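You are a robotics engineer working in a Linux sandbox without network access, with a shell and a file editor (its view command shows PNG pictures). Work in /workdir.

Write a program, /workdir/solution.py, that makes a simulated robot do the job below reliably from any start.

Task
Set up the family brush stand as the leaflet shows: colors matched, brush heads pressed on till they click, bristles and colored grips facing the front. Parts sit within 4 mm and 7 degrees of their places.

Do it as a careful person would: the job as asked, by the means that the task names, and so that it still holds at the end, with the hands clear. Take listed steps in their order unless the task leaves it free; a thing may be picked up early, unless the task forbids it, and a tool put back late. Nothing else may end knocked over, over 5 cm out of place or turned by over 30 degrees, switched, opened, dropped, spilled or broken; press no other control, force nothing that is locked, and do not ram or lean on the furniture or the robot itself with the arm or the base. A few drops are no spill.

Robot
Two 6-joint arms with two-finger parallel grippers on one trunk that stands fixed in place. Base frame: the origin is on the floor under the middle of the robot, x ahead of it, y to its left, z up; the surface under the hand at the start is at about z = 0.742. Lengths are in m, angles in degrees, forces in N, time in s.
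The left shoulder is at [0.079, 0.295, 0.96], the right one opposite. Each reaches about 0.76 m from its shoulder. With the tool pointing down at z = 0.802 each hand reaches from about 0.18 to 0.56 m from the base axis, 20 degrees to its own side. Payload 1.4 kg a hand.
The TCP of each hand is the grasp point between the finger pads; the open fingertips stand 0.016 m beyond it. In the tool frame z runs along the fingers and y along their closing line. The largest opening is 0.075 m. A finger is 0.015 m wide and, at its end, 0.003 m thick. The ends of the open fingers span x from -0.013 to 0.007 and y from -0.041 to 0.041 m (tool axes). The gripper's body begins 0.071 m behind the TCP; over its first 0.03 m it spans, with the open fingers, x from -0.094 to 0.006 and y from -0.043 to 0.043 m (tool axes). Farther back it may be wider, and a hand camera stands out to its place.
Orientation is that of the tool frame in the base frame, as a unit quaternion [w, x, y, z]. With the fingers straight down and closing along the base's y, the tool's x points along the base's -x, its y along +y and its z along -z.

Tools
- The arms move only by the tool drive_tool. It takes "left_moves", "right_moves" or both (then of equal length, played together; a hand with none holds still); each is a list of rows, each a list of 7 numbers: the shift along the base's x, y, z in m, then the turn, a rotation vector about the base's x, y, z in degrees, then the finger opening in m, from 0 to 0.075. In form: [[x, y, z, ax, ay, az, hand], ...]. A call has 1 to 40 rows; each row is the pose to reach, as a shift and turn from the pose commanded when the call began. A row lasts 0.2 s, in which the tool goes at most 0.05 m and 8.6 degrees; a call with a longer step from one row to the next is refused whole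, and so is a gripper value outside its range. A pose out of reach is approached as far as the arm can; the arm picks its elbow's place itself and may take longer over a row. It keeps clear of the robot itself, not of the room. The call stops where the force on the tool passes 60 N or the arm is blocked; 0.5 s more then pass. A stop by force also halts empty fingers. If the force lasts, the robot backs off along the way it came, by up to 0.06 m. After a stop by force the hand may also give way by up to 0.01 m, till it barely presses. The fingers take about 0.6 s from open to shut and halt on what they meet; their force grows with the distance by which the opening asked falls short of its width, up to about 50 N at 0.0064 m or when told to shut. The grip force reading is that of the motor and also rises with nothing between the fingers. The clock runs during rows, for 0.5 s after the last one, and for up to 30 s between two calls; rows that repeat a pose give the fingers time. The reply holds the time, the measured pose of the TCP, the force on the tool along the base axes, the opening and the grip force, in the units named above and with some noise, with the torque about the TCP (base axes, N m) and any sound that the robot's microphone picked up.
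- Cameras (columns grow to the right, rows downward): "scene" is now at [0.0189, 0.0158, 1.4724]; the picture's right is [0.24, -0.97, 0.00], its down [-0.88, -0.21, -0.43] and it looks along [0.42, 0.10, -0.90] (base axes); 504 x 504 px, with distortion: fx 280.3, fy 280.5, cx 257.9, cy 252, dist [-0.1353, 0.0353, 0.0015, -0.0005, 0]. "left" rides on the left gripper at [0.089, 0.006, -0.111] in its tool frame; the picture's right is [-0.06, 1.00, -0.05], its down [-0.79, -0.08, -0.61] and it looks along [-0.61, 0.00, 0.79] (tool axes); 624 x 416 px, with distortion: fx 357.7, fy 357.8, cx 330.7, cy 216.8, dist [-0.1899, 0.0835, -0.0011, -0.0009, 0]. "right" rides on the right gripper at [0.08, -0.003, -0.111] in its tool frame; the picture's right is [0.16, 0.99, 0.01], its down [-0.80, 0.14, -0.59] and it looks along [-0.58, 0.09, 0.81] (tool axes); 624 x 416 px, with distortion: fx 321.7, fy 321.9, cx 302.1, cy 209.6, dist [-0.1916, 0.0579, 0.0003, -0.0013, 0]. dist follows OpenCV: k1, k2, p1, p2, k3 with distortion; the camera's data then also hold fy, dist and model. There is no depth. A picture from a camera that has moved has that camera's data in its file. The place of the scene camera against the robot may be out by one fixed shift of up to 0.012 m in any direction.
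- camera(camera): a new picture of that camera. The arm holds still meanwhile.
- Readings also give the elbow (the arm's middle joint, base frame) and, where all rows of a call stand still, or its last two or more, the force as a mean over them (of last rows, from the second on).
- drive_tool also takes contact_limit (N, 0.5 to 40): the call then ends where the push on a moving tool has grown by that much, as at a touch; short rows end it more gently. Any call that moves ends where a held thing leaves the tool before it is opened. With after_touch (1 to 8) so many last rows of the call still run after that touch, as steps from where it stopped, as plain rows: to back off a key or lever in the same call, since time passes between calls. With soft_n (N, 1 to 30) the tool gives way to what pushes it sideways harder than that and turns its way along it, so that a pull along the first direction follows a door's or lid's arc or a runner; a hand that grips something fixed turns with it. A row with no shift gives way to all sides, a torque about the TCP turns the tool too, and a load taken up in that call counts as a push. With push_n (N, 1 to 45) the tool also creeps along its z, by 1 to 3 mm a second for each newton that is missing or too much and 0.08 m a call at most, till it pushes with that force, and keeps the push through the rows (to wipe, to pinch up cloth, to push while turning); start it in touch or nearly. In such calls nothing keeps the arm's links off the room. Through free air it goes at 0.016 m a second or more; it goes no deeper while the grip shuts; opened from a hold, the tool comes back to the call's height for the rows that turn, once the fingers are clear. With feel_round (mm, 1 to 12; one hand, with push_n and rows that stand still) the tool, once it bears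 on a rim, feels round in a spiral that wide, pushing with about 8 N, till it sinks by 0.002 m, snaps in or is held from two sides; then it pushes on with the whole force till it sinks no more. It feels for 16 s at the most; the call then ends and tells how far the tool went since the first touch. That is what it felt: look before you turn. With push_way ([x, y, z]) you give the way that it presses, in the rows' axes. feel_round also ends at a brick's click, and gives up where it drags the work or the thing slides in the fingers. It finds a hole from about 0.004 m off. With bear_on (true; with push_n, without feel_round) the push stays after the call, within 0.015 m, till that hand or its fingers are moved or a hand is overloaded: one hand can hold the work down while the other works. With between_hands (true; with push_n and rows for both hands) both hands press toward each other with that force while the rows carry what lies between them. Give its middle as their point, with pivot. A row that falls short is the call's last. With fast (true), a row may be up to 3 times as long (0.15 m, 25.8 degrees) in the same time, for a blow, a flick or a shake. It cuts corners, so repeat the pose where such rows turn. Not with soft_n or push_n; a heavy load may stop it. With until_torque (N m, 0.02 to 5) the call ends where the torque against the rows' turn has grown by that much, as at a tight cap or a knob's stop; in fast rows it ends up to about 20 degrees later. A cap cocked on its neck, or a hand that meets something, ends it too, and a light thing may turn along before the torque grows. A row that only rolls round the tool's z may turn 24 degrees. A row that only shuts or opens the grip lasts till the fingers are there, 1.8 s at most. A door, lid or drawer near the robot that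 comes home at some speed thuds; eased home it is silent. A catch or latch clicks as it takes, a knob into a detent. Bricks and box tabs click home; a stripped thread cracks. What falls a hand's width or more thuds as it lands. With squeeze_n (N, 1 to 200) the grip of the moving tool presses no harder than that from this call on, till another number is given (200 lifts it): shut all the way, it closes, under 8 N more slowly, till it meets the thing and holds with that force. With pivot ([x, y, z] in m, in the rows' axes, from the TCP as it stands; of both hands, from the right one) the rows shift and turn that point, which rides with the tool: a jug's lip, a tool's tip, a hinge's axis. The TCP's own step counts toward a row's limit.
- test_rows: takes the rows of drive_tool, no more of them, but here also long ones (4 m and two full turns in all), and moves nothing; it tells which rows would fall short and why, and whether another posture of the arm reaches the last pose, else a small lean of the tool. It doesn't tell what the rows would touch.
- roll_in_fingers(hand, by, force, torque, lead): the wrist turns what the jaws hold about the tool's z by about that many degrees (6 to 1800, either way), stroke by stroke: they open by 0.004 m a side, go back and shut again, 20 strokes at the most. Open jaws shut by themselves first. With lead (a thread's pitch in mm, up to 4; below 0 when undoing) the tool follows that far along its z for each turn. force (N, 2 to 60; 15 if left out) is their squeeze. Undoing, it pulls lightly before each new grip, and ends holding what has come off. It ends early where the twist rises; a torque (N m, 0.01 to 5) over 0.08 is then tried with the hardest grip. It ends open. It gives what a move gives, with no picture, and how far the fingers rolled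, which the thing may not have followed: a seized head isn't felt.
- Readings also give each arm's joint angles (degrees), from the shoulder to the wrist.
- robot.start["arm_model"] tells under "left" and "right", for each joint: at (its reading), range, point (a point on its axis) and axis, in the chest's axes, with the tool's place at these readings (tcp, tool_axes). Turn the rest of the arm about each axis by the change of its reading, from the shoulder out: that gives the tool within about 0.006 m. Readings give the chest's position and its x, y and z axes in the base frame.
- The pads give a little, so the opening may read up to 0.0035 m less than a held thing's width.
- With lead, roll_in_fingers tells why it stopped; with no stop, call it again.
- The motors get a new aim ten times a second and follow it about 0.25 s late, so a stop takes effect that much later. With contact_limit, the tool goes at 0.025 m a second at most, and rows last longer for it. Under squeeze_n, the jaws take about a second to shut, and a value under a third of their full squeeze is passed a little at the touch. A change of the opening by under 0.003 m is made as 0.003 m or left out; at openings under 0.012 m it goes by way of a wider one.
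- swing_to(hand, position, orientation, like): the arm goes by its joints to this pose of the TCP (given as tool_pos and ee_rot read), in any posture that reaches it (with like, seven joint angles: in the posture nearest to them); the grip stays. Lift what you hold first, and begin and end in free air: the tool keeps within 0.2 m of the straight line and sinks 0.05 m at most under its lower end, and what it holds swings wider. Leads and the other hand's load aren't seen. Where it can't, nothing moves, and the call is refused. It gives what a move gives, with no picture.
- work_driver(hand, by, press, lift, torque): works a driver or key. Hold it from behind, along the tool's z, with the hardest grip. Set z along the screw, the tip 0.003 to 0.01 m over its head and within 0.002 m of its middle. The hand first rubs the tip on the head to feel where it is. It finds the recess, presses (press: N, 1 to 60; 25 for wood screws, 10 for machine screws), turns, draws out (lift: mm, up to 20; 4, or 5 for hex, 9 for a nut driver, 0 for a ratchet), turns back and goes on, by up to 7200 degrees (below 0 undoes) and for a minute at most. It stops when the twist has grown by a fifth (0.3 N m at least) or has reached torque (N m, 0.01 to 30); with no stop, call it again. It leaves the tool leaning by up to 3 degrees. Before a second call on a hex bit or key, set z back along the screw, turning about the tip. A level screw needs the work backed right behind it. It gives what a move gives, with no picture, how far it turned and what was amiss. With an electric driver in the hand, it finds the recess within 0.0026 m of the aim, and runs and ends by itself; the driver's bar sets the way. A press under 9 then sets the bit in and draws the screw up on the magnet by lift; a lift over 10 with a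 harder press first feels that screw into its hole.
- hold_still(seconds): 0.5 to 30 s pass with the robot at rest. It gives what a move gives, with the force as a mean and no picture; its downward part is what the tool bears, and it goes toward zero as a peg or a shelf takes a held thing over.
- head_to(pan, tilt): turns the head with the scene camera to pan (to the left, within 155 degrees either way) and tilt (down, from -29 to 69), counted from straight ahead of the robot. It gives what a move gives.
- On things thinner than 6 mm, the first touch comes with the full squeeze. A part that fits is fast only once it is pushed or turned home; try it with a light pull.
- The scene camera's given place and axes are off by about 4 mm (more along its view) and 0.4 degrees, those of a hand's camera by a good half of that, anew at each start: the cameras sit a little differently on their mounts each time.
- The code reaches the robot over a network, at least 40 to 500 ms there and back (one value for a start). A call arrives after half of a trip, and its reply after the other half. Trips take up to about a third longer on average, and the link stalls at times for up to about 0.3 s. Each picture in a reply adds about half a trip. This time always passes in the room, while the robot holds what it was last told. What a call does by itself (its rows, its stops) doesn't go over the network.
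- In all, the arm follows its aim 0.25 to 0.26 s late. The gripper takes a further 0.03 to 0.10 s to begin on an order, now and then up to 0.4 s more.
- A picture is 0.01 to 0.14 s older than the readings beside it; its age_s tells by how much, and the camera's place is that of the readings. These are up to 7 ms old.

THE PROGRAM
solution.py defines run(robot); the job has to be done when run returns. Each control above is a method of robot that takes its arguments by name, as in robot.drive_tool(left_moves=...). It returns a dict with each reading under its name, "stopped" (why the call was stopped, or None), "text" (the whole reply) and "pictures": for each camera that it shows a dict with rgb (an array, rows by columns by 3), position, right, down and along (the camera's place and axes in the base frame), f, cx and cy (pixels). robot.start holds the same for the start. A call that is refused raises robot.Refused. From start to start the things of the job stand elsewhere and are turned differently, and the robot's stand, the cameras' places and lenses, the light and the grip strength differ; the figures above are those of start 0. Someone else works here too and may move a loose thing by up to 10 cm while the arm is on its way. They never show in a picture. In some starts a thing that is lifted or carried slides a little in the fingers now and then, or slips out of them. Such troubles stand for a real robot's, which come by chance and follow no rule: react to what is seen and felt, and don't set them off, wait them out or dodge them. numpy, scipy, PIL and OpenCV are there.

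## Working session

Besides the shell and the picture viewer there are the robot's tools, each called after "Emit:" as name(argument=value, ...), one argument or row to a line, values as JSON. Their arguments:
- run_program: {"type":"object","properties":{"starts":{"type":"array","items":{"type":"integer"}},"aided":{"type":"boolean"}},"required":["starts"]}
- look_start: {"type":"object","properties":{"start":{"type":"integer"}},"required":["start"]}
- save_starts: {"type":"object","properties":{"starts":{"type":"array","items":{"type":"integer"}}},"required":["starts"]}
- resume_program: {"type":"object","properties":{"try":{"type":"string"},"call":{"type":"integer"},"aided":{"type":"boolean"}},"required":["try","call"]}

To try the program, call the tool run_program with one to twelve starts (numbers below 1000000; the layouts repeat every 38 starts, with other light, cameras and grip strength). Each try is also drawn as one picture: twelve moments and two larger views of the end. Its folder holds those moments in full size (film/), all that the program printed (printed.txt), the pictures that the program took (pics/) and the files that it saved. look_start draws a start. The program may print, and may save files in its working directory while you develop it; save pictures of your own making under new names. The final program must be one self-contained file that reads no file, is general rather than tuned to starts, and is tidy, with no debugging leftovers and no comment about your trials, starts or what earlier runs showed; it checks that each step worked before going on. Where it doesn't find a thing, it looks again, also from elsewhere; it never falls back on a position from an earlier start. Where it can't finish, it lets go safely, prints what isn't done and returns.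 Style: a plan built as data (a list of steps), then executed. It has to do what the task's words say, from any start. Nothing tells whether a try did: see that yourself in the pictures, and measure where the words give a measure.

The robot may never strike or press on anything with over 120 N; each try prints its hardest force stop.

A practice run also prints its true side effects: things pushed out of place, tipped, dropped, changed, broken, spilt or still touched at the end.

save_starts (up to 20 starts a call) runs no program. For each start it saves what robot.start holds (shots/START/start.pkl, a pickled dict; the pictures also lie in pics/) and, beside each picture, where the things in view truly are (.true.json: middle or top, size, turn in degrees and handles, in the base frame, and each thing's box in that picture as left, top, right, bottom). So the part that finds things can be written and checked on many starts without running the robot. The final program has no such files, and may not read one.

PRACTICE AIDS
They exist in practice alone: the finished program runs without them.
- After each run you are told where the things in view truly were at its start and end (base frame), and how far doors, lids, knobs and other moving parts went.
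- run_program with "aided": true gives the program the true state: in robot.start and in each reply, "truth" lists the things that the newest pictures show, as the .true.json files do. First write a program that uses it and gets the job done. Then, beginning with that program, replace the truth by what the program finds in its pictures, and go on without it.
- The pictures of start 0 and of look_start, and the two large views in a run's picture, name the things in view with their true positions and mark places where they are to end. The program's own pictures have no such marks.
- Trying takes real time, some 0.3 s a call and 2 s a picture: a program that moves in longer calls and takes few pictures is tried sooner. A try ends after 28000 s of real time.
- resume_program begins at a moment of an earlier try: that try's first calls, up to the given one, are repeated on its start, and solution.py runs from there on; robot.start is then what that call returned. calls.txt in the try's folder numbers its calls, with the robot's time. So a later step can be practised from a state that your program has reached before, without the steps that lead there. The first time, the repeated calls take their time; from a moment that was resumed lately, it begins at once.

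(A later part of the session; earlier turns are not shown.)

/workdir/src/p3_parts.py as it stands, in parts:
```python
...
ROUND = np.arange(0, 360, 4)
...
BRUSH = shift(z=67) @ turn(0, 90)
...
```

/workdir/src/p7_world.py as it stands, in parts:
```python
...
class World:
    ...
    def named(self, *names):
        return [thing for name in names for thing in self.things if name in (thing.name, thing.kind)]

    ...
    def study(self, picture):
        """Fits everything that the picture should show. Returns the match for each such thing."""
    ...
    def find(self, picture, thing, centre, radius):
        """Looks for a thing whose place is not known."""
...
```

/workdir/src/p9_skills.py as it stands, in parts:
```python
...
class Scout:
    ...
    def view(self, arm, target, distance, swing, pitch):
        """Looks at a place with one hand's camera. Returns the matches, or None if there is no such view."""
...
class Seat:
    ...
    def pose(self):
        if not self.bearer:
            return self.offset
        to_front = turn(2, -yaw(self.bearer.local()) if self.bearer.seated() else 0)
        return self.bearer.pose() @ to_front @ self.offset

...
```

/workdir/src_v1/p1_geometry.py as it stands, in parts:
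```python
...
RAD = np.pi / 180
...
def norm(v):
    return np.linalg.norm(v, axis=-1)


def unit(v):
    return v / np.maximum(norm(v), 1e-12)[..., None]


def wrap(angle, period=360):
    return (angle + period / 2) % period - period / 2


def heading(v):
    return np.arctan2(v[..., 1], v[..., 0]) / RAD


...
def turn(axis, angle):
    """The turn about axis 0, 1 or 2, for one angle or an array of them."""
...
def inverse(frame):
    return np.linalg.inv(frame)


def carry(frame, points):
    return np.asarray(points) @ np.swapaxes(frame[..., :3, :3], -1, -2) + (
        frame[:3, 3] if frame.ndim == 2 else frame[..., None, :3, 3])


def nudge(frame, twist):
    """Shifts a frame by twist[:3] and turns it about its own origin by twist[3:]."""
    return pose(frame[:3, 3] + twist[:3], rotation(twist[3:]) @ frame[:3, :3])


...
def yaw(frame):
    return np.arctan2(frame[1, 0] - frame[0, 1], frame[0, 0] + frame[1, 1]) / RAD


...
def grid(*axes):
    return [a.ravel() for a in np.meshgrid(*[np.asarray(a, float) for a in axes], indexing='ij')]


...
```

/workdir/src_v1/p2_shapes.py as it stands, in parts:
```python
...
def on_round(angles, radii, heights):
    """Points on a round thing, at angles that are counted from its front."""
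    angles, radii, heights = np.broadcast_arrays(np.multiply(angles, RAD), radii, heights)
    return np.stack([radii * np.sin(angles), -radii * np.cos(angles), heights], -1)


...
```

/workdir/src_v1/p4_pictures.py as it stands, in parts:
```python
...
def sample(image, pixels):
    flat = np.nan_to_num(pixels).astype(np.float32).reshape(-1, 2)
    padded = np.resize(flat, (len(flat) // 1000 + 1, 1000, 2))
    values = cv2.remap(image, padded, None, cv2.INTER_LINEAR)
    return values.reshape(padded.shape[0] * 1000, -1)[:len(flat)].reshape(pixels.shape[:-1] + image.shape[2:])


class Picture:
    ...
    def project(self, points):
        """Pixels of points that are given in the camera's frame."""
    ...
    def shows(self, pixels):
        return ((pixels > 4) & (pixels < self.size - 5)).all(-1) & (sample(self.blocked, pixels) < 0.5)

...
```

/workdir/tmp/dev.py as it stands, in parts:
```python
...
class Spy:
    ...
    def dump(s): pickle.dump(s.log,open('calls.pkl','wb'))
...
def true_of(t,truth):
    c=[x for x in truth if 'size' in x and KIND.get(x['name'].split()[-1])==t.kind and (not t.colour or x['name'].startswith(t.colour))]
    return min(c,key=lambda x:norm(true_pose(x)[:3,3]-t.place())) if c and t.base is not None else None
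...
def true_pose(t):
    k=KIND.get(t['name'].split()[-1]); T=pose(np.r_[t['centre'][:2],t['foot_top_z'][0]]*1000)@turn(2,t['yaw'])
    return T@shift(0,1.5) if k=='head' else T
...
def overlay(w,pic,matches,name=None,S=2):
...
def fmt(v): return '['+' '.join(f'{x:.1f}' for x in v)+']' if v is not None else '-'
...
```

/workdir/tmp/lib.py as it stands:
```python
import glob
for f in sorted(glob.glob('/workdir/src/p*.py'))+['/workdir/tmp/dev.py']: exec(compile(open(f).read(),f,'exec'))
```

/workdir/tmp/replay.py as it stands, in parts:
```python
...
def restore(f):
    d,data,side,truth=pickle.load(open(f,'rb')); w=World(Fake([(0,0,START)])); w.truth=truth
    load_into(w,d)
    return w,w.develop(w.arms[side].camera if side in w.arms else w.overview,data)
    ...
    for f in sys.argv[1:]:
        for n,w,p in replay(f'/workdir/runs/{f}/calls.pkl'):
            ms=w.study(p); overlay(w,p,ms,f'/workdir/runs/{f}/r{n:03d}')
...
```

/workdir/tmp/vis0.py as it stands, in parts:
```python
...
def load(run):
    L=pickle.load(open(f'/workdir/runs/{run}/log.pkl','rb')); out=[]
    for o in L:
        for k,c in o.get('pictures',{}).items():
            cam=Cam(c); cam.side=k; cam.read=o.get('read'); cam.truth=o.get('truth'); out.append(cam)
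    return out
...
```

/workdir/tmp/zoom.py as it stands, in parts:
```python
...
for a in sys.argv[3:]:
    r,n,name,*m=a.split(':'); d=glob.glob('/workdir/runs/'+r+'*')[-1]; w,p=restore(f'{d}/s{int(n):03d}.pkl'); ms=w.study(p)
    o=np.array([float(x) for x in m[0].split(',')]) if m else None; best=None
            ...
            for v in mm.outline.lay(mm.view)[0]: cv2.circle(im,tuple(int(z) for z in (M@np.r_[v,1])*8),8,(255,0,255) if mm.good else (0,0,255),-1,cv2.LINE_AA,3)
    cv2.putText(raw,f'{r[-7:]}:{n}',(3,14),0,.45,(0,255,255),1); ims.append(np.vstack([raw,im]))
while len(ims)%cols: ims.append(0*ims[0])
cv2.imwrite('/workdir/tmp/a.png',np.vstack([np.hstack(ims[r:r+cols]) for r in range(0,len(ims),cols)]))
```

```bash
cd /workdir/runs; sed -n '/grasp.*green ring/,/TROUBLE 499/p' 024_start2/out.txt | cut -c1-200
```

```text
 grasp 320 green ring right pitch 45 z 16 q [-25.3 31.2 127.1 14.4 43.8 -80.5] doubt 10.0
    wide head 1.47,2->1.80 [1.0 0.4 1.8 0.2 -1.6 0.4]
    322 r greenring(101,0.91,1.36,3) [-1.5 -3.3 4.1 0.0] 
    324 r greenring(114,0.93,1.28,1) [-1.5 -3.4 4.0 0.0] 
    326 r greenring(124,0.98,1.16,2) [-1.6 -3.4 4.0 0.0] 
    334 r greenring(87,0.94,1.29,1) [-1.8 -2.8 3.9 0.0] 
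   gap 17.7 in hand [1.0 -0.2 0.7 -1.5 -1.1 2.2]
    336 r bluering!(41,0.56,1.18,1) greenring(88,0.88,1.45,1) [-1.6 -2.3 3.7 0.0] 
 insert 336 green ring ending -90,0
    338 r greenhandle(139,0.68,1.17,13) greenring(86,0.80,1.13,0) [-0.1 -3.3 5.7 0.0] [1.2 -2.4 4.3 -1.9] est[-9.4 -1.9 40.8 -0.5 1.7 0.1] true[-8.0 -1.0 39.0 -159.0] tilt 2,0
    wide cup 1.70,2->2.06 [-2.4 -1.2 3.3 -1.0 0.8 -1.5]
    340 r greenhandle(151,0.74,1.30,2) greenring(86,0.77,1.11,0) [-0.8 -4.2 6.0 0.0] [1.3 -2.3 4.3 -1.9] est[0.9 -1.9 24.1 -0.4 0.5 0.3] true[3.0 0.0 22.0 -159.0] tilt 1,0
    349 r greenhandle(136,0.76,1.20,4) greenring(86,0.81,1.15,0) [0.3 -2.7 5.9 0.0] [1.5 -2.3 4.5 -1.9] est[-0.1 -2.4 39.3 -0.5 -0.7 2.1] true[1.0 -2.0 38.0 -157.0] tilt 1,0
    wide cup 1.65,10->1.95 [-3.3 3.2 6.2 -0.9 0.1 -1.1]
    358 r greenhandle(187,0.82,1.40,4) greenring(81,0.84,1.04,0) [-0.0 -3.2 6.0 0.0] [1.5 -1.2 4.6 -1.8] est[-3.6 -5.2 12.4 -2.0 1.8 1.4] true[-2.0 -3.0 10.0 -158.0] tilt 3,1
    wide cup 1.92,3->2.21 [-3.0 -1.8 2.3 -0.1 0.2 -1.2]
    368 r greenhandle(183,0.75,1.41,3) greenring(78,0.82,1.09,0) [-0.8 -4.3 5.9 0.0] [0.5 -3.1 4.6 -1.9] est[1.7 -0.1 12.2 0.2 0.1 1.2] true[3.0 1.0 11.0 -158.0] tilt 1,0
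  BLOCKED 370 green ring 5.7 for 0
    wide green ring 1.14,7->1.92 [-0.1 0.0 0.6 6.0 -11.3 3.4]
    372 r greenhandle(176,0.70,1.34,5) greenring(77,0.74,1.18,4) [-0.1 -3.1 5.4 0.0] [0.6 -2.0 4.6 -1.9] est[3.1 -0.3 15.7 -3.3 2.8 -11.6] true[4.0 1.0 14.0 -160.0] tilt 5,1
    381 r greenhandle(186,0.83,1.38,1) greenring!(78,0.67,1.01,1) [0.2 -4.1 5.6 0.0] [0.6 -3.0 4.6 -1.9] est[0.5 1.6 8.9 -4.4 0.6 -4.8] true[1.0 3.0 7.0 -153.0] tilt 5,0
    390 r greenhandle(194,0.87,1.54,1) greenring!(79,0.68,1.06,1) [0.5 -3.7 5.0 0.0] [0.6 -3.0 4.6 -1.9] est[-0.1 -0.1 6.4 -5.1 0.4 -4.2] true[0.0 1.0 5.0 -152.0] tilt 6,0
  BLOCKED 400 green ring 4.6 for 0
    402 r greenhandle(190,0.58,1.29,10) greenring!(71,0.51,0.89,7) [-0.5 -4.7 5.4 0.0] [-0.2 -4.1 4.7 -2.9] est[2.8 2.5 16.1 0.7 -1.0 0.2] true[3.0 3.0 15.0 -149.0] tilt 3,2
    411 r greenhandle(201,0.61,1.35,11) greenring!(70,0.50,0.85,7) [0.1 -4.3 4.7 0.0] [-0.1 -4.2 4.7 -2.8] est[1.2 3.0 9.9 0.7 -0.0 -0.2] true[1.0 3.0 9.0 -149.0] tilt 4,2
    415 r greenhandle(218,0.69,1.50,4) greenring!(74,0.49,0.94,6) [-0.3 -4.8 5.0 0.0] [-0.1 -4.2 4.7 -2.8] est[0.8 1.4 6.2 0.0 -0.5 0.5] true[1.0 2.0 5.0 -149.0] tilt 4,1
    wide green ring 1.45,2->2.01 [0.6 -0.4 -1.8 9.1 -3.3 1.6]
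    417 r greenhandle(228,0.76,1.45,2) greenring(83,0.70,1.31,5) [-0.2 -5.2 4.3 0.0] [-0.1 -4.1 4.7 -2.7] est[-0.4 0.4 0.0 -7.4 4.3 -1.5] true[0.0 2.0 0.0 -149.0] tilt 4,1
    421 r greenhandle(192,0.73,1.53,1) greenring(98,0.81,1.35,28) [-1.2 -7.3 6.1 0.0] [0.7 -2.1 4.7 -2.0] est[-1.8 -4.3 1.3 -1.2 -0.1 -1.3] true[0.0 1.0 0.0 -148.0] tilt 0,0
  inspect green ring doubt 3.7
    423 r greenring(81,0.95,1.58,9) [-0.5 -5.3 5.9 0.0] 
DONE 423 720s green ring est[-0.2 -0.3 0.0 0.0 -0.0 -91.3] true[0.0 1.0 0.0 122.0] tilt 0,0
 grasp 423 blue ring left pitch 25 z 16 q [54.3 57.1 71.0 27.2 94.0 9.6] doubt 8.5
    426 l pinkring!(39,0.64,1.10,9) bluering(68,0.84,1.10,8) [-0.2 -2.9 4.4 0.0] 
    428 l pinkring!(38,0.61,1.10,10) bluering(78,0.91,0.92,12) [-0.2 -2.8 4.4 0.0] 
    430 l pinkring!(38,0.53,0.99,13) bluering(83,0.92,1.16,1) [-2.1 0.2 4.3 0.0] 
TROUBLE 437 the fingers missed the blue ring ['work_on', 'advance', 'grasp', 'grasp']
    wide head 0.84,2->2.01 [-6.2 -4.4 -2.1 0.5 4.7 -2.0]
    441 l bluering(64,0.84,1.11,20) [-10.0 9.1 4.3 0.0] 
  inspect pink ring doubt 5.5
    wide head 0.59,6->1.79 [-10.7 -0.4 3.7 0.3 -0.9 0.4]
    444 r pinkring(90,0.93,1.56,9) [-0.7 -2.6 4.5 0.0] 
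 grasp 444 blue ring left pitch 25 z 16 q [54.2 57.1 71.0 27.2 93.7 9.0] doubt 6.8
    wide blue ring 0.88,26->1.93 [1.0 4.2 11.9 -0.6 -0.0 0.1]
    447 l pinkring!(35,0.34,0.95,11) bluering(63,0.84,1.09,9) [-2.1 5.9 4.4 0.0] 
    449 l pinkring!(37,0.38,0.86,9) bluering!(98,0.78,0.90,11) [-2.4 5.6 4.4 0.0] 
TROUBLE 449 the blue ring is not where it was ['work_on', 'advance', 'grasp', 'grasp', 'confirm']
    453 l pinkring!(34,0.53,1.16,14) bluering(72,0.79,1.08,8) [-2.1 5.1 4.4 0.0] 
  inspect pink ring doubt 5.5
    wide head 0.24,15->2.21 [-10.1 0.9 4.2 -0.0 -0.6 0.0]
    456 r pinkring(90,0.90,1.58,10) [-0.9 -2.6 4.5 0.0] 
 grasp 456 blue ring left pitch 30 z 16 q [54.0 54.8 77.1 18.2 94.0 8.0] doubt 7.8
    459 l pinkring!(34,0.59,0.97,9) bluering(84,0.82,1.17,21) [-1.6 4.2 4.4 0.0] 
    461 l pinkring!(32,0.25,0.40,11) bluering(77,0.92,1.07,4) [-1.4 4.1 4.4 0.0] 
    wide blue ring 1.68,31->1.95 [-1.8 1.4 5.6 -0.0 1.7 -0.5]
    463 l pinkring!(35,0.43,0.46,14) bluering(78,0.92,1.03,3) [-3.6 8.3 4.3 0.0] 
TROUBLE 470 the fingers missed the blue ring ['work_on', 'advance', 'grasp', 'grasp']
    wide blue ring 0.22,7->1.90 [-11.1 7.1 17.0 -1.2 1.9 -0.7]
    474 l bluering(81,0.63,1.27,21) head!(79,0.33,0.52,43) head!(116,0.10,0.05,4) [-6.0 18.8 4.3 0.0] 
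  inspect pink ring doubt 5.4
    477 r pinkring!(90,0.19,0.07,5) bluering!(39,0.26,0.23,5) head!(116,0.14,0.15,2) [38.0 44.0 4.4 0.0] 
  inspect pink ring doubt 6.2
    479 r pinkring!(73,0.26,0.08,2) head!(66,0.11,-0.01,1) [38.0 44.1 4.4 0.0] 
  inspect pink ring doubt 8.0
    wide blue ring 0.74,9->2.41 [-23.9 0.8 6.0 -1.0 3.1 -3.2]
    481 r pinkring!(96,0.16,0.10,4) head!(121,0.14,0.16,5) [38.0 44.1 4.4 0.0] 
    wide head 0.34,10->1.65 [6.5 -16.2 -7.9 1.4 0.3 -0.4]
    483 r head!(67,0.18,0.18,11) head!(63,0.10,0.16,0) [38.0 44.2 4.4 0.0] 
   found 483 pink ring 2.52 [319.5 -382.5 744.5] [12.5 -3.5 4.6 0.0]
    485 r pinkring(52,0.94,1.61,8) head!(63,0.30,0.29,3) head!(61,0.08,0.19,4) head!(72,0.47,0.73,8) [6.7 -3.7 4.6 0.0] 
 grasp 485 blue ring left pitch 40 z 16 q [59.5 59.3 71.2 16.6 114.6 33.9] doubt 9.7
    488 l bluering(66,0.82,1.22,0) head!(97,0.30,0.25,16) head!(56,0.02,-0.05,0) [2.0 -1.5 4.4 0.0] 
    490 l bluering(98,0.89,1.16,1) head!(111,0.23,0.22,5) [1.5 -1.5 4.4 0.0] 
    492 l bluering(106,0.80,1.17,5) head!(118,0.24,0.28,8) [-3.8 0.7 4.5 0.0] 
TROUBLE 499 the fingers missed the blue ring ['work_on', 'advance', 'grasp', 'grasp']
```

```bash
cd /workdir/tmp; cat > full.py <<'E'
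from replay import *
# full.py COLS run:n ... -> tmp/a.png: whole pictures with overlay
ims=[]; cols=int(sys.argv[1])
for a in sys.argv[2:]:
    r,*ns=a.split(':')
    for n in ns:
        d=glob.glob('/workdir/runs/'+r)[-1]; w,p=restore(f'{d}/s{int(n):03d}.pkl'); im=overlay(w,p,w.study(p),S=1); im=cv2.resize(im,(624,416)); cv2.putText(im,f'{r[-7:]}:{n}',(3,14),0,.5,(0,255,255),1); ims.append(im)
while len(ims)%cols: ims.append(0*ims[0])
cv2.imwrite('/workdir/tmp/a.png',np.vstack([np.hstack(ims[r:r+cols]) for r in range(0,len(ims),cols)]))
E
python3 full.py 2 024_start2:349:426:430:441; python3 - <<'E'
import pickle,numpy as np
L=pickle.load(open('../runs/024_start2/calls.pkl','rb'))
for s,r in (('right',range(337,360)),('left',range(425,438))):
  for n in r:
    o=L[n][2]
    if L[n][0]=='drive_tool': print(n,len(L[n][1][s+'_moves']),o[s+'_tool_pos'],o[s+'_joint angles'],o.get(s+'_force'),[l[:150] for l in o['text'].splitlines() if not l.startswith(('left','right','chest','head','time'))])
E
```

```text
337 32 [0.471, 0.1771, 0.9785] [46.9, 60.8, 0.0, 23.0, 50.0, 80.9, -1.1] [-1.4, -1.0, -0.8] []
339 5 [0.4816, 0.177, 0.9621] [46.4, 60.6, 0.0, 27.6, 45.2, 81.4, -2.0] [1.6, 3.1, 0.7] []
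341 4 [0.4805, 0.1786, 0.9639] [46.4, 60.4, 0.0, 27.6, 45.0, 80.8, -1.9] [2.0, 1.4, 0.7] []
342 4 [0.48, 0.1782, 0.9654] [46.5, 60.2, 0.0, 27.8, 45.1, 80.8, -2.1] [-1.9, -1.2, -1.2] []
343 4 [0.4812, 0.1794, 0.9736] [46.4, 60.2, 0.0, 26.3, 45.6, 80.8, -2.1] [0.7, 0.1, -0.1] []
344 3 [0.4795, 0.1783, 0.9696] [46.5, 60.2, 0.0, 26.9, 45.7, 80.8, -2.2] [-1.7, -2.4, -1.4] []
345 4 [0.4811, 0.1785, 0.9776] [46.5, 60.2, 0.0, 25.5, 46.2, 80.8, -3.2] [0.1, 1.0, 0.3] []
346 4 [0.4798, 0.1784, 0.9753] [46.5, 60.3, 0.0, 25.6, 46.5, 80.8, -2.7] [-2.4, -1.8, -1.7] []
347 4 [0.4819, 0.1801, 0.9806] [46.6, 62.0, 0.0, 21.3, 48.3, 80.8, -3.6] [-1.9, -1.4, 0.0] []
348 4 [0.48, 0.1776, 0.9775] [46.6, 62.5, 0.0, 20.5, 49.7, 80.8, -3.9] [-1.0, 0.1, -0.5] []
350 4 [0.4836, 0.1818, 0.9898] [46.5, 63.8, 0.0, 16.4, 50.2, 80.8, -2.5] [-1.2, -1.0, 0.3] []
351 4 [0.481, 0.1804, 0.9853] [46.4, 64.0, 0.0, 16.4, 51.1, 80.3, -2.6] [0.0, 0.1, 0.3] []
352 4 [0.4761, 0.1757, 0.9577] [46.5, 65.2, 0.0, 18.2, 52.2, 80.4, -2.9] [-1.7, -0.4, 0.6] []
353 4 [0.4795, 0.1777, 0.9679] [46.5, 65.2, 0.0, 16.7, 52.0, 80.4, -3.9] [0.0, -0.9, 0.1] []
354 4 [0.4777, 0.1746, 0.9621] [46.3, 65.6, 0.0, 16.5, 53.1, 80.3, -3.2] [0.1, 0.2, -0.1] []
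355 4 [0.4791, 0.1793, 0.9683] [46.4, 65.5, 0.0, 16.2, 51.9, 79.8, -3.1] [0.4, 0.4, 1.0] []
356 3 [0.4792, 0.1771, 0.9613] [46.5, 65.3, 0.0, 17.5, 51.7, 80.7, -3.3] [0.8, 0.4, 0.5] []
357 4 [0.4784, 0.1765, 0.9525] [46.5, 64.9, 0.0, 20.1, 50.5, 80.7, -3.1] [1.2, 2.1, -0.2] []
359 4 [0.4824, 0.1815, 0.987] [46.5, 61.8, 0.0, 20.7, 48.2, 80.7, -2.5] [0.6, 1.1, 0.3] []
425 26 [0.3585, -0.1178, 0.7995] [54.9, 49.3, 0.0, 76.9, 29.4, 94.0, 9.9] [-2.2, 2.4, -0.4] []
427 9 [0.3699, -0.1255, 0.7795] [54.4, 53.5, 0.0, 74.0, 27.4, 93.9, 9.8] [-0.8, 0.6, 0.3] []
429 7 [0.3734, -0.1306, 0.7691] [54.4, 55.9, 0.0, 71.9, 26.9, 93.9, 9.4] [-1.4, 3.7, 2.1] []
431 4 [0.3753, -0.1336, 0.77] [54.5, 56.1, 0.0, 71.6, 26.2, 94.1, 9.5] [-0.2, 0.0, 0.4] []
432 4 [0.3769, -0.1346, 0.7696] [54.5, 56.0, 0.0, 72.0, 25.3, 94.5, 9.5] [0.2, -0.7, 4.7] []
433 4 [0.3775, -0.1343, 0.7697] [54.4, 55.7, 0.0, 72.7, 24.6, 94.4, 9.5] [0.5, -0.8, 4.7] []
434 4 [0.3774, -0.1343, 0.7696] [54.4, 55.6, 0.0, 73.1, 24.2, 94.3, 9.5] [-0.4, -1.4, 4.2] []
435 4 [0.3776, -0.1343, 0.7695] [54.4, 55.4, 0.0, 73.6, 23.6, 94.4, 9.8] [-0.2, -0.1, 4.7] []
436 4 [0.3775, -0.1342, 0.7696] [54.4, 55.1, 0.0, 74.1, 23.0, 94.3, 9.6] [0.2, -0.2, 5.1] []
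437 2 [0.3786, -0.1337, 0.7702] [54.4, 55.1, 0.0, 74.1, 23.0, 94.7, 9.6] [0.6, -0.9, -0.5] []
```

View /workdir/tmp/a.png

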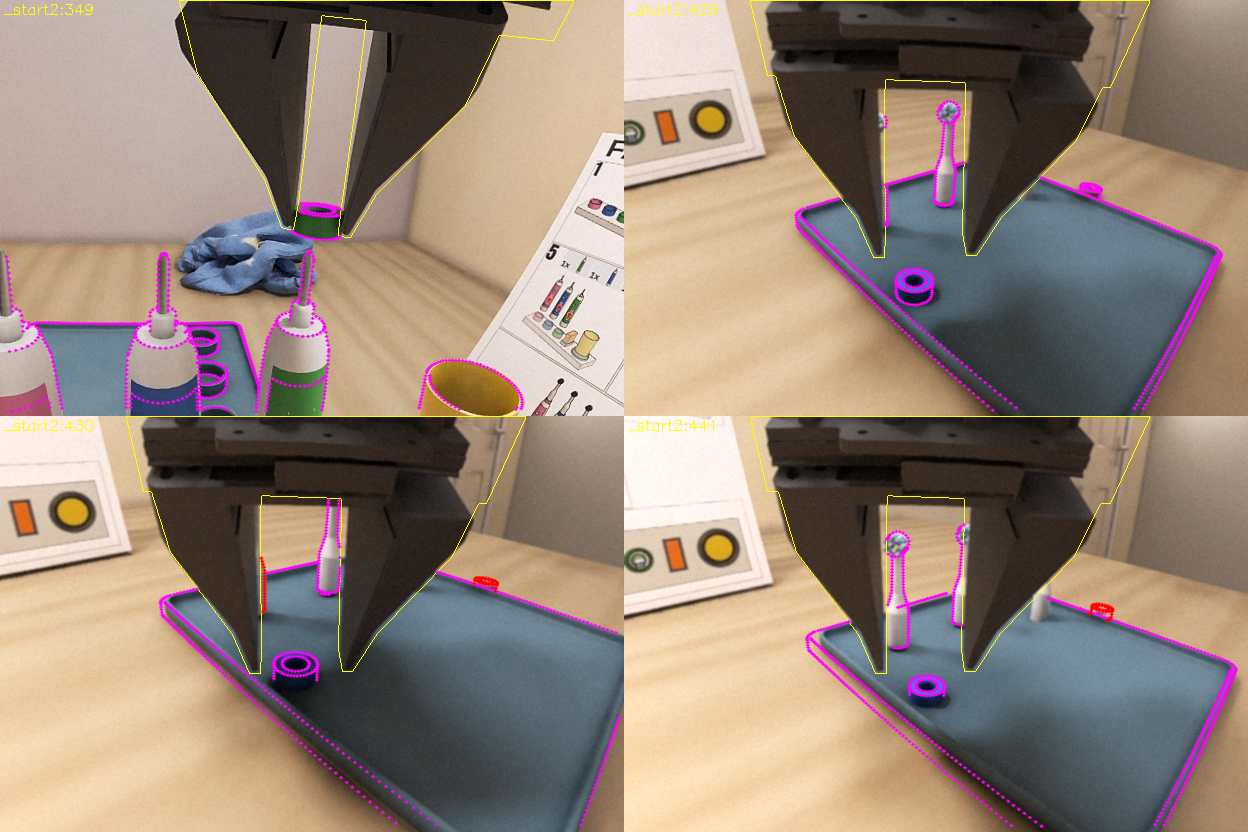

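```bash
cd /workdir/tmp; cat > t2.py <<'E'
from replay import *
ims=[]
for n in (21,23,25,27,29,31):
    w,p=restore(f'/workdir/runs/024_start13/s{n:03d}.pkl'); w.study(p)
    t=w.named('blue ring')[0]; x=[x for x in w.truth if x['name']=='blue ring']
    if not x: continue
    c=true_pose(x[0])[:3,3]+[5,-2,4]; w.find(p,t,c,220); eye=p.camera.pose()
    print(n,[(round(norm((eye@m.view)[:3,3]-c)),round(m.quality,2),round(m.score,2),round(m.share,2),m.count) for m in w.tried])
    u=p.project(carry(inverse(eye),c)); ims.append(cv2.resize(cv2.getRectSubPix(p.rgb[...,::-1].astype(np.uint8),(60,60),tuple(map(float,u)))[::-1,::-1],(240,240),interpolation=2))
cv2.imwrite('a.png',np.hstack(ims))
E
python3 t2.py; cat ../src/p4_pictures.py; sed -n '/DONE 456/,$p' ../runs/024_start9/out.txt | cut -c1-190
```

```text
21 [(2, np.float64(0.87), np.float64(1.13), np.float64(1.0), 38), (110, np.float64(1.0), np.float64(0.89), np.float64(0.79), 31), (102, np.float64(0.95), np.float64(0.76), np.float64(1.0), 40), (155, np.float64(0.37), np.float64(0.52), np.float64(1.0), 43), (99, np.float64(0.31), np.float64(0.5), np.float64(1.0), 39), (168, np.float64(0.44), np.float64(0.57), np.float64(0.75), 27)]
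23 [(1, np.float64(0.87), np.float64(1.08), np.float64(1.0), 38), (111, np.float64(0.84), np.float64(0.76), np.float64(1.0), 44), (169, np.float64(0.32), np.float64(0.46), np.float64(1.0), 37), (154, np.float64(0.26), np.float64(0.38), np.float64(1.0), 46), (99, np.float64(0.32), np.float64(0.36), np.float64(1.0), 38), (169, np.float64(0.3), np.float64(0.42), np.float64(0.73), 27)]
25 [(1, np.float64(0.9), np.float64(1.03), np.float64(1.0), 42), (96, np.float64(0.34), np.float64(0.52), np.float64(1.0), 47), (154, np.float64(0.22), np.float64(0.46), np.float64(1.0), 40), (139, np.float64(0.48), np.float64(0.34), np.float64(0.68), 23), (156, np.float64(0.38), np.float64(0.35), np.float64(0.76), 26), (112, np.float64(0.73), np.float64(0.74), np.float64(1.0), 37)]
27 [(1, np.float64(0.85), np.float64(1.13), np.float64(1.0), 47), (112, np.float64(0.8), np.float64(0.89), np.float64(0.96), 44), (99, np.float64(0.36), np.float64(0.5), np.float64(1.0), 44), (132, np.float64(0.27), np.float64(0.44), np.float64(0.96), 44), (151, np.float64(0.17), np.float64(0.4), np.float64(0.95), 42), (141, np.float64(0.23), np.float64(0.34), np.float64(0.81), 35)]
29 [(1, np.float64(0.88), np.float64(1.09), np.float64(1.0), 50), (123, np.float64(0.29), np.float64(0.46), np.float64(1.0), 45), (156, np.float64(0.28), np.float64(0.46), np.float64(1.0), 43), (152, np.float64(0.28), np.float64(0.43), np.float64(1.0), 43), (147, np.float64(0.37), np.float64(0.39), np.float64(1.0), 38), (153, np.float64(0.31), np.float64(0.34), np.float64(0.92), 35)]
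31 [(3, np.float64(0.82), np.float64(1.11), np.float64(1.0), 45), (112, np.float64(0.88), np.float64(0.83), np.float64(1.0), 52), (172, np.float64(0.29), np.float64(0.55), np.float64(1.0), 48), (96, np.float64(0.28), np.float64(0.41), np.float64(0.72), 29), (149, np.float64(0.16), np.float64(0.32), np.float64(0.75), 43), (93, np.float64(0.34), np.float64(0.37), np.float64(0.74), 29)]

# ---------------------------------------------------------------- pictures

# Hue, its leeway and the least saturation of each colour.
HUES = {'pink': (346, 22, 0.22), 'blue': (222, 22, 0.33), 'green': (110, 36, 0.3), 'yellow': (46, 14, 0.5),
        'orange': (27, 14, 0.55), 'teal': (170, 65, 0.05)}


def ramp(value, edge, width):
    return np.clip((value - edge) / width + 0.5, 0, 1)


def sample(image, pixels):
    flat = np.nan_to_num(pixels).astype(np.float32).reshape(-1, 2)
    padded = np.resize(flat, (len(flat) // 1000 + 1, 1000, 2))
    values = cv2.remap(image, padded, None, cv2.INTER_LINEAR)
    return values.reshape(padded.shape[0] * 1000, -1)[:len(flat)].reshape(pixels.shape[:-1] + image.shape[2:])


class Picture:
    """One picture, with its lens and the maps that the outlines are matched against."""

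    def __init__(self, data, camera):
        self.camera, self.rgb = camera, np.asarray(data['rgb'], np.float32)
        self.focal, self.centre = np.array([data['f'], data['fy']]), np.array([data['cx'], data['cy']])
        self.distortion = np.array(data['dist'], float)
        self.size = np.array(self.rgb.shape[1::-1])
        u, _, v = np.linalg.svd(np.array([data['right'], data['down'], data['along']]).T)
        self.given = pose(np.array(data['position']) * 1000, u @ v)
        self.smooth = cv2.GaussianBlur(self.rgb, (0, 0), 0.6)
        self.linear = cv2.GaussianBlur((self.rgb / 255) ** 2.2, (0, 0), 0.6)
        self.blocked = np.zeros(self.rgb.shape[:2], np.float32)
        self.hsv = hue, saturation, value = np.moveaxis(cv2.cvtColor(self.smooth / 255, cv2.COLOR_RGB2HSV), 2, 0)
        wooden = (hue > 10) & (hue < 68) & (value > 0.5) & (saturation > 0.22) & (saturation < 0.62)
        self.wood = np.percentile(np.append(saturation[wooden], 0.4), 65)
        self.maps = {}

    def project(self, points):
        """Pixels of points that are given in the camera's frame."""
        depth = np.maximum(points[..., 2], 1)
        x, y = np.clip(points[..., 0] / depth, -1.6, 1.6), np.clip(points[..., 1] / depth, -1.6, 1.6)
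        k1, k2, p1, p2, k3 = self.distortion
        r = x * x + y * y
        gain = np.maximum(1 + r * (k1 + r * (k2 + r * k3)), 0.7)
        return np.stack([x * gain + 2 * p1 * x * y + p2 * (r + 2 * x * x),
                         y * gain + 2 * p2 * x * y + p1 * (r + 2 * y * y)], -1) * self.focal + self.centre

    def rays(self, pixels):
        rays = np.ones(np.shape(pixels)[:-1] + (3,))
        rays[..., :2] = 0
        for _ in range(15):
            rays[..., :2] += (pixels - self.project(rays)) / self.focal
        return rays

    def shows(self, pixels):
        return ((pixels > 4) & (pixels < self.size - 5)).all(-1) & (sample(self.blocked, pixels) < 0.5)

    def paint(self, colour, blur=0):
        """How much each pixel looks like the colour, from 0 to 1."""
        if (colour, blur) not in self.maps:
            self.maps[colour, blur] = cv2.GaussianBlur(self.paint(colour), (0, 0), blur) if blur else (
                self.classify(colour) * (1 - self.blocked)).astype(np.float32)
        return self.maps[colour, blur]

    def classify(self, colour):
        if '+' in colour:
            return np.maximum(*map(self.paint, colour.split('+')))
        hue, saturation, value = self.hsv
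        if colour == 'dark':
            return ramp(-value, -0.45, 0.2)
        if colour == 'white':
            return ramp(-saturation, 0.08 - self.wood, 0.12) * ramp(value, 0.5, 0.2) * (1 - self.paint('teal'))
        if colour == 'grey':
            return ramp(-saturation, -0.22, 0.1) * ramp(-value, -0.75, 0.2) * (1 - self.paint('teal'))
        middle, leeway, least = HUES[colour]
        if colour in ('yellow', 'orange'):
            least = max(least, self.wood + 0.08)
        return (ramp(-np.abs(wrap(hue - middle)), -leeway, leeway / 2) * ramp(saturation, least, 0.1)
                * ramp(value, 0.12, 0.08) * (ramp(-value, -0.75, 0.1) if colour == 'teal' else 1))

    def grain(self, blur):
        """Direction and clearness of the edges, as cosine and sine of twice their angle."""
        if ('grain', blur) not in self.maps:
            if blur:
                result = cv2.GaussianBlur(self.grain(0), (0, 0), blur) * (1 + blur / 3)
            else:
                gx, gy = (cv2.Sobel(self.smooth, -1, *order) / 8 for order in ((1, 0), (0, 1)))
                xx, xy, yy = (gx * gx).sum(2), (gx * gy).sum(2), (gy * gy).sum(2)
                result = np.dstack([xx - yy, 2 * xy]) * ((1 - self.blocked) / (xx + yy + 120))[..., None]
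            self.maps['grain', blur] = result
        return self.maps['grain', blur]

    def across(self, image, pixels, normals, offsets):
        """Contrast along short lines that cross an outline."""
        lines = pixels[:, None] + offsets[:, None] * normals[:, None]
        sideways = normals[:, None, ::-1] * [1, -1]
        values = sum(sample(image, lines + k * sideways) for k in (-1, 0, 1)) / 3
        return norm(values[:, 3:] - values[:, :-3]) / 1.5

    def edges(self, pixels, normals, reach):
        """How far along its normal the nearest clear edge lies from each pixel, and whether there is one."""
        rows, offsets = np.arange(len(pixels)), np.arange(-reach - 1.25, reach + 1.26, 0.5)
        contrast, middles = self.across(self.smooth, pixels, normals, offsets), offsets[1:-4] + 0.75
        inner = contrast[:, 1:-1]
        peaks = (inner >= contrast[:, :-2]) & (inner > contrast[:, 2:]) & (inner > 3.5)
        best = (peaks * np.sqrt(inner) * np.exp(-0.8 * (middles / reach) ** 2)).argmax(1)
        found = middles[best]
        fine = self.across(self.linear, pixels + found[:, None] * normals, normals, np.arange(-2.25, 2.3, 0.5))
        k = fine[:, 1:-1].argmax(1) + 1
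        a, b, c = fine[rows, k - 1], fine[rows, k], fine[rows, k + 1]
        found = found + (k - 3) * 0.5 + np.clip(0.25 * (a - c) / np.minimum(a - 2 * b + c, -1e-9), -0.4, 0.4)
        return found, peaks[rows, best] & self.shows(pixels + found[:, None] * normals)


class Outline:
    """The points of a thing's outline that a picture should show."""

    def __init__(self, picture, solids, view, screens=(), spacing=3.0, cropped=True):
        """view is the thing's pose in the camera's frame; screens are (solid, pose in that frame)."""
        self.picture, eye = picture, inverse(view)[:3, 3]
        step = max(spacing * norm(eye) / picture.focal[0], 0.6)
        parts = [solid.contour(eye, step) for solid in solids]
        rows = np.vstack(parts)
        colours = np.concatenate([[solid.colour or ''] * len(part) for solid, part in zip(solids, parts)])
        lifted = rows[:, :3] + 0.5 * rows[:, 6:9] + unit(eye - rows[:, :3])
        lifted[:, 2] = np.maximum(lifted[:, 2], np.minimum(rows[:, 2], 30) + 0.5 * (rows[:, 8] < -0.1))
        keep = np.ones(len(rows), bool)
        for solid in solids:
            if isinstance(solid, Solid):
                keep[keep] = ~solid.hides(lifted[keep], eye)
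        self.whole = max(keep.sum(), 1)
        if cropped:
            keep &= picture.shows(picture.project(carry(view, rows[:, :3])))
        for solid, frame in screens:
            back = inverse(frame)
            keep[keep] = ~solid.hides(carry(back @ view, lifted[keep]), back[:3, 3])
        self.rows, self.colours = rows[keep], np.where(rows[:, 9] > 0, colours, '')[keep]

    def __len__(self):
        return len(self.rows)

    def lay(self, view):
        """Pixels, outward normals there, and how each point moves along its normal with a twist of view."""
        points, project = carry(view, self.rows[:, :3]), self.picture.project
        pixels = project(points)
        slopes = np.stack([project(points + 0.01 * axis) - pixels for axis in np.eye(3)], -1) / 0.01
        along, outward = (np.einsum('nij,nj->ni', slopes, self.rows[:, k:k + 3] @ view[:3, :3].T) for k in (3, 6))
        normals = unit(along[:, ::-1] * [1, -1])
        normals *= np.where((normals * outward).sum(1) < 0, -1, 1)[:, None]
        pulls = np.einsum('ni,nij->nj', normals, slopes)
        return pixels, normals, np.c_[pulls, np.cross(points - view[:3, 3], pulls) * RAD]

    def scores(self, view, twists, blur, most=110):
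        """How well edges and colours agree with the outline after each of the twists of view."""
        picture, few = self.picture, slice(None, None, len(self) // most + 1)
        normals, colours = self.lay(view)[1][few], self.colours[few]
        arms = self.rows[few, :3] @ view[:3, :3].T
        turned = np.cross(twists[:, None, 3:] * RAD, arms)
        pixels = picture.project(view[:3, 3] + twists[:, None, :3] + arms + turned
                                 + np.cross(twists[:, None, 3:] * RAD, turned) / 2)
        doubled = np.c_[normals[:, 0] ** 2 - normals[:, 1] ** 2, 2 * normals[:, 0] * normals[:, 1]]
        total = (sample(picture.grain(blur), pixels) * doubled).sum((1, 2)) / len(arms)
        tints = set(colours) - {''}
        for colour in tints:
            chosen, paint = colours == colour, picture.paint(colour, blur)
            inward = normals[chosen] * (1.2 + 0.8 * blur)
            inside, outside = sample(paint, pixels[:, chosen] - inward), sample(paint, pixels[:, chosen] + inward)
            total += (inside - 0.7 * outside).sum(1) / max(chosen.sum(), 8) / len(tints)
        return total

    def search(self, view, covariance):
        """The twist of view that matches best among those that the covariance makes likely."""
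        values, vectors = np.linalg.eigh(covariance)
        root = vectors * np.sqrt(np.maximum(values, 0))
        spread = np.sqrt(((self.lay(view)[2] @ root) ** 2).sum(1).mean())
        parents, width = np.zeros((1, 6)), 1.3
        while spread * width > 0.9:
            count = int(np.clip(250 * spread * width, 300, 2500))
            tries = parents[RANDOM.integers(len(parents), size=count)] + width * RANDOM.normal(size=(count, 6))
            tries = np.vstack([parents, tries])
            blur = max(k for k in (0, 1, 2, 4) if k <= spread * width / 4)
            merit = self.scores(view, tries @ root.T, blur) - 0.004 * (tries ** 2).sum(1)
            parents, width = tries[np.argsort(-merit)[:8]], width * 0.5
        return root @ parents[0]

DONE 456 837s head est[0.1 -0.0 -0.0 -0.0 -0.0 -0.7] true[0.2 -0.5 0.0 2.0] tilt 0,0
  inspect head doubt 0.7
    458 r head(120,0.71,1.14,15) [5.5 3.8 0.0 -38.1] 
 grasp 458 head right pitch 35 z 21 q [3.8 30.6 121.7 -4.5 89.8 -1.5] doubt 1.1
    460 r head(130,0.67,1.06,1) [5.7 4.3 0.2 5.9] 
    462 r head(154,0.71,0.80,1) [5.8 4.3 -0.0 5.8] 
    464 r head(171,0.81,0.63,2) [5.9 4.3 -0.1 5.1] 
    467 r head(68,0.87,0.79,6) [4.9 5.6 0.3 5.8] 
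   gap 13.2 in hand [0.8 1.1 0.2 0.1 1.4 0.2]
    469 r head(63,0.83,0.93,1) [5.0 3.6 0.3 5.6] 
 insert 469 head ending 0,0
    471 r pinkhandle(129,0.65,1.07,2) bluering!(52,0.73,0.91,1) head(64,0.89,0.90,1) [1.8 3.7 1.3 5.8] [3.1 5.5 0.4 0.8] est[2.1 1.2 36.1 0.1 0.2 0.0] true[3.4 2.5 35.0 -7.0] tilt 1,0
    473 r pinkhandle(147,0.67,1.19,4) bluering!(53,0.75,0.90,0) head(64,0.88,0.86,0) [1.3 3.0 1.0 5.5] [3.1 5.5 0.4 0.8] est[1.7 -0.7 23.9 -0.2 0.2 -0.3] true[3.4 1.5 23.0 -7.0] tilt 1,0
    481 r pinkhandle(145,0.68,1.17,7) bluering!(53,0.77,0.89,1) head(64,0.89,0.85,1) [1.8 2.7 0.6 5.2] [3.2 5.5 0.4 0.7] est[-0.1 0.1 26.5 0.1 0.5 0.4] true[1.3 2.5 26.0 -6.0] tilt 1,0
    483 r pinkhandle(144,0.67,1.24,4) bluering!(56,0.71,0.98,4) head!(108,0.70,0.61,0) head!(123,0.59,0.70,1) head(64,0.91,0.87,0) [1.6 3.2 0.8 5.2] [2.2 4.7 -0.2 0.5] est[-0.1 0.5 15.7 0.3 
   ## 493 heard: snap
    495 r pinkhandle(166,0.63,1.27,2) bluering!(57,0.75,0.93,2) head!(114,0.68,0.67,1) head!(111,0.62,0.61,1) head(63,0.92,0.86,2) [1.4 3.4 0.9 5.8] [2.3 4.8 0.3 0.4] est[-0.4 -0.5 0.8 0.1 0
    499 r pinkhandle(125,0.82,1.21,6) bluering!(46,0.63,1.06,2) head(131,0.61,0.88,1) [2.3 4.2 0.6 4.2] [3.4 5.1 0.3 -1.4] est[-0.4 -1.0 0.5 -0.1 -0.1 -1.6] true[0.4 -0.5 0.0 -7.0] tilt 0,0
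DONE 499 910s head est[0.0 -0.1 0.0 -0.0 0.0 -1.6] true[0.4 -0.5 0.0 -7.0] tilt 0,0
```

View /workdir/tmp/a.png

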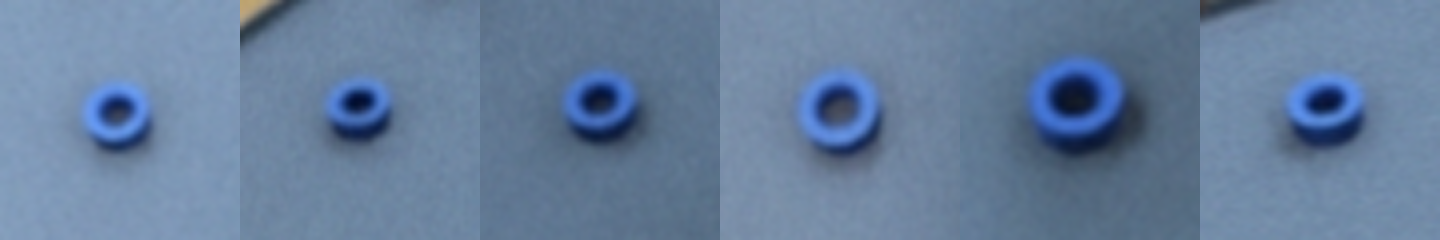

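```bash
cd /workdir/tmp; grep -h -A1 'inspect head' ../runs/024_start[39]/out.txt | cut -c1-120; python3 zoom.py 6 250 024_start9:458:head:0,-3,67:14 024_start9:460:head:0,-3,67:14 024_start9:464:head:0,-3,67:14 024_start9:499:head:0,-3,67:14 $(grep -h -A1 'inspect head' ../runs/024_start3/out.txt | grep -oE '^    [0-9]+' | head -2 | sed 's/ *\(.*\)/024_start3:\1:head:0,-3,67:14/')
```

```text
  inspect head doubt 0.9
    383 r head(159,0.82,1.52,17) [-4.1 -4.0 5.1 1.2] 
--
  inspect head doubt 1.3
    440 r head(161,0.95,1.65,3) [-4.0 -4.3 5.3 0.6] 
--
  inspect head doubt 0.5
    480 r head(154,0.86,1.63,13) [-5.1 -3.9 5.1 3.9] 
--
  inspect head doubt 0.8
    367 r head(125,0.82,1.30,25) [4.1 4.9 0.4 4.4] 
--
  inspect head doubt 0.5
    416 r head(125,0.79,1.26,10) [5.1 4.8 0.1 2.4] 
--
  inspect head doubt 0.7
    458 r head(120,0.71,1.14,15) [5.5 3.8 0.0 -38.1] 
```

View /workdir/tmp/a.png

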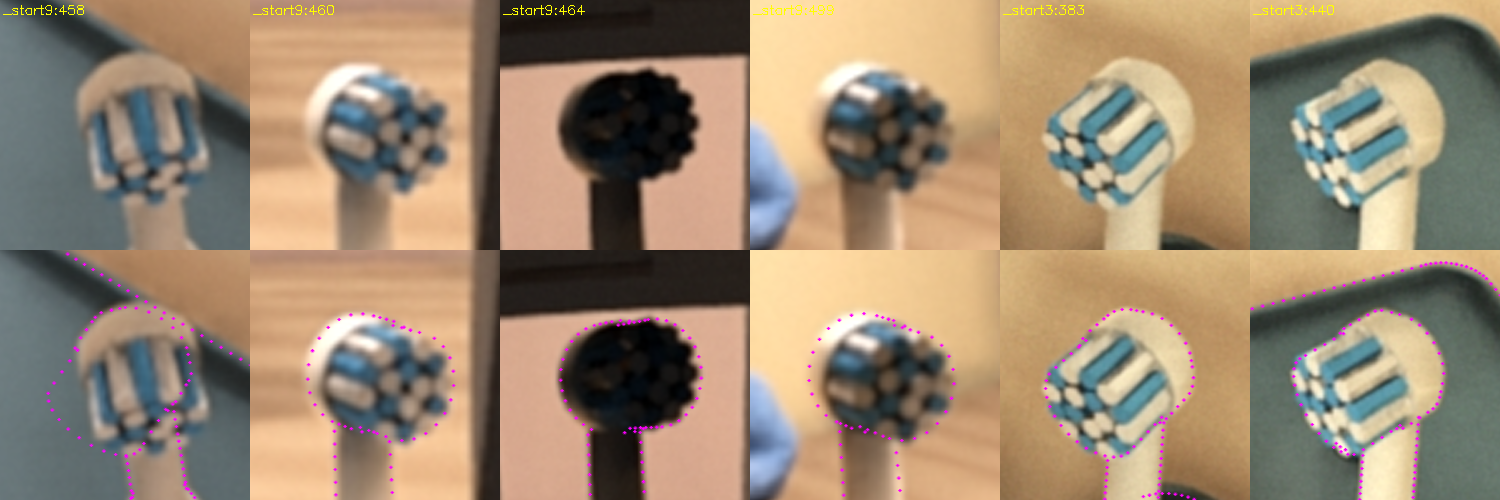

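```bash
cd /workdir/tmp; cat > t3.py <<'E'
from replay import *
def stripes(picture, view):
    slopes = [cv2.Scharr(picture.smooth, -1, *order) for order in ((1, 0), (0, 1))]
    angle = 0
    for _ in range(2):
        frame = view @ turn(2, angle) @ BRUSH
        points = on_round(*grid(ROUND, [5.6], np.linspace(4.6, 8.6, 9)))
        points = carry(frame, points[(unit(inverse(frame)[:3, 3] - points) * unit(points * [1, 1, 0])).sum(1) > 0.5])
        if len(points)<20: return None
        pixels = picture.project(points)
        if not picture.shows(pixels).all(): return None
        gradients = np.stack([sample(slope, pixels) for slope in slopes], -1)
        angles = angle + np.arange(-30, 30, 0.25)
        ways = unit(picture.project(points + (view @ turn(2, angles))[:, None, :3, 1]) - pixels)
        costs = (np.einsum('anj,ncj->anc', ways, gradients) ** 2).sum((1, 2))
        angle = angles[costs.argmin()]
    return angle, costs.min()/(gradients**2).sum()
R=[]
for f in sorted(glob.glob('/workdir/runs/0[12][0-9]_*/s[0-9]*.pkl')):
    try: d,data,side,truth=pickle.load(open(f,'rb'))
    except Exception: continue
    if side=='scene' or not any(x['name']=='brush head' and norm(np.array(x['centre'])+[0,0,.03]-data['position'])<.27 for x in truth): continue
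    try: w,p=restore(f); ms=w.study(p)
    except Exception as e: continue
    for t in w.named('head'):
        m=ms.get(t); x=true_of(t,truth)
        if not(m and m.good and x and x['tilt']<3): continue
        err=wrap(yaw(t.pose())-x['yaw']); view=p.camera.view(t)[0]; view=nudge(view,np.r_[carry(m.view,[0,0,67])-carry(view,[0,0,67]),0,0,0])@turn(2,-err)
        r=stripes(p,view@turn(2,5)); e=inverse(view)[:3,3]-[0,0,67]
        if r and norm(e)<270: R.append((norm(e),np.arcsin(e[2]/norm(e))/RAD,wrap(heading(e)+90),r[0]+5,r[1],err)); print(f[14:],fmt(R[-1][:4]),round(r[1],2),round(err,1))
pickle.dump(R,open('R.pkl','wb'))
E
time python3 t3.py > t3.txt; wc -l t3.txt; python3 - <<'E'
import pickle,numpy as np
R=np.array(pickle.load(open('/workdir/tmp/R.pkl','rb')))
for d in ((0,160),(160,210),(210,270)):
  for e in ((-30,20),(20,40),(40,60),(60,90)):
    k=(R[:,0]>d[0])&(R[:,0]<=d[1])&(R[:,1]>e[0])&(R[:,1]<=e[1])
    if k.any(): print(d,e,k.sum(),'mean %.1f sd %.1f max %.1f cost %.2f'%(R[k,3].mean(),R[k,3].std(),abs(R[k,3]).max(),np.median(R[k,4])))
k=(R[:,1]>40)&(R[:,0]<210); np.set_printoptions(precision=2,suppress=True); print(R[k][:40])
E
```

```text
222 t3.txt
(0, 160) (-30, 20) 15 mean 7.9 sd 27.3 max 64.5 cost 0.21
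(0, 160) (20, 40) 10 mean 0.8 sd 1.4 max 4.2 cost 0.02
(0, 160) (40, 60) 27 mean 0.2 sd 1.1 max 3.2 cost 0.02
(0, 160) (60, 90) 1 mean 0.0 sd 0.0 max 0.0 cost 0.01
(160, 210) (-30, 20) 29 mean 10.0 sd 25.1 max 64.5 cost 0.08
(160, 210) (20, 40) 13 mean 1.0 sd 4.0 max 13.0 cost 0.06
(160, 210) (40, 60) 15 mean -0.4 sd 1.1 max 3.2 cost 0.02
(210, 270) (-30, 20) 41 mean 18.8 sd 34.9 max 64.5 cost 0.45
(210, 270) (20, 40) 19 mean -1.4 sd 2.6 max 8.8 cost 0.03
(210, 270) (40, 60) 38 mean -0.4 sd 1.8 max 6.5 cost 0.05
(210, 270) (60, 90) 14 mean -0.2 sd 0.8 max 1.5 cost 0.03
[[ 151.62   40.39  -18.1    -1.75    0.04    0.23]
 [ 149.31   56.71   21.91    2.      0.02    0.44]
 [ 149.06   56.7   -21.06    0.      0.01    0.62]
 [ 181.58   45.02  -40.05   -0.75    0.02   -0.36]
 [ 143.3    43.61    3.59   -0.75    0.02    0.54]
 [ 152.63   40.21  -27.48   -2.25    0.06    0.68]
 [ 168.61   47.71   44.86    0.      0.02    0.64]
 [ 149.6    56.3    13.79   -0.75    0.03    0.75]
 [ 167.46   49.95  -18.15   -1.      0.01   -0.48]
 [ 180.29   41.92   63.5    -0.25    0.01    0.82]
 [ 147.34   54.73   44.86    0.      0.01    0.81]
 [ 148.9    56.47    4.79    1.      0.02   -0.37]
 [ 147.81   40.98  -20.1    -0.75    0.03    0.61]
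 [ 168.3    57.15   21.03   -0.75    0.02    0.66]
 [ 178.58   50.18   18.71    2.      0.03   -0.59]
 [ 203.3    43.83  -29.33   -0.25    0.02    0.74]
 [ 148.72   41.56    0.64    0.25    0.02   -0.55]
 [ 171.56   57.97   48.87    0.5     0.01    0.9 ]
 [ 167.54   57.57   39.35    0.5     0.02   -0.51]
 [ 179.08   54.19  -23.04   -1.      0.02    0.63]
 [ 130.93   46.63   33.35    0.25    0.01   -0.4 ]
 [ 149.38   41.65  -26.59    0.25    0.04    0.3 ]
 [ 164.49   46.51   72.5    -1.      0.01   -0.32]
 [ 146.36   57.14   12.98    1.25    0.01    0.31]
 [ 110.19   62.28   48.73    0.      0.01    0.84]
 [  95.32   52.29   46.58    0.25    0.01    0.54]
 [  84.38   45.67   47.92   -0.75    0.01    0.92]
 [ 107.07   55.42   47.27   -0.5     0.      0.87]
 [ 204.14   48.2    91.28    0.5     0.01    4.79]
 [ 154.48   50.27  142.97    0.      0.03   70.94]
 [ 129.48   51.32  142.27    0.      0.12   71.21]
 [ 204.31   47.51 -126.23   -0.5     0.01   70.63]
 [ 185.09   53.35 -105.73   -0.5     0.01  114.13]
 [ 201.31   47.21 -126.24   -3.25    0.02   69.9 ]
 [ 106.73   42.61   32.39    1.      0.01    0.55]
 [  97.46   48.45   -1.03   -0.25    0.01    3.97]
 [ 106.39   43.92   44.92    0.25    0.02    0.67]
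 [ 108.63   44.13   26.16    0.      0.01    3.84]
 [ 145.84   52.03   41.41    0.75    0.03    4.14]
 [ 132.75   59.44   -0.63    0.      0.01    2.38]]
real	2m46.623s
user	2m45.973s
sys	0m2.108s
```

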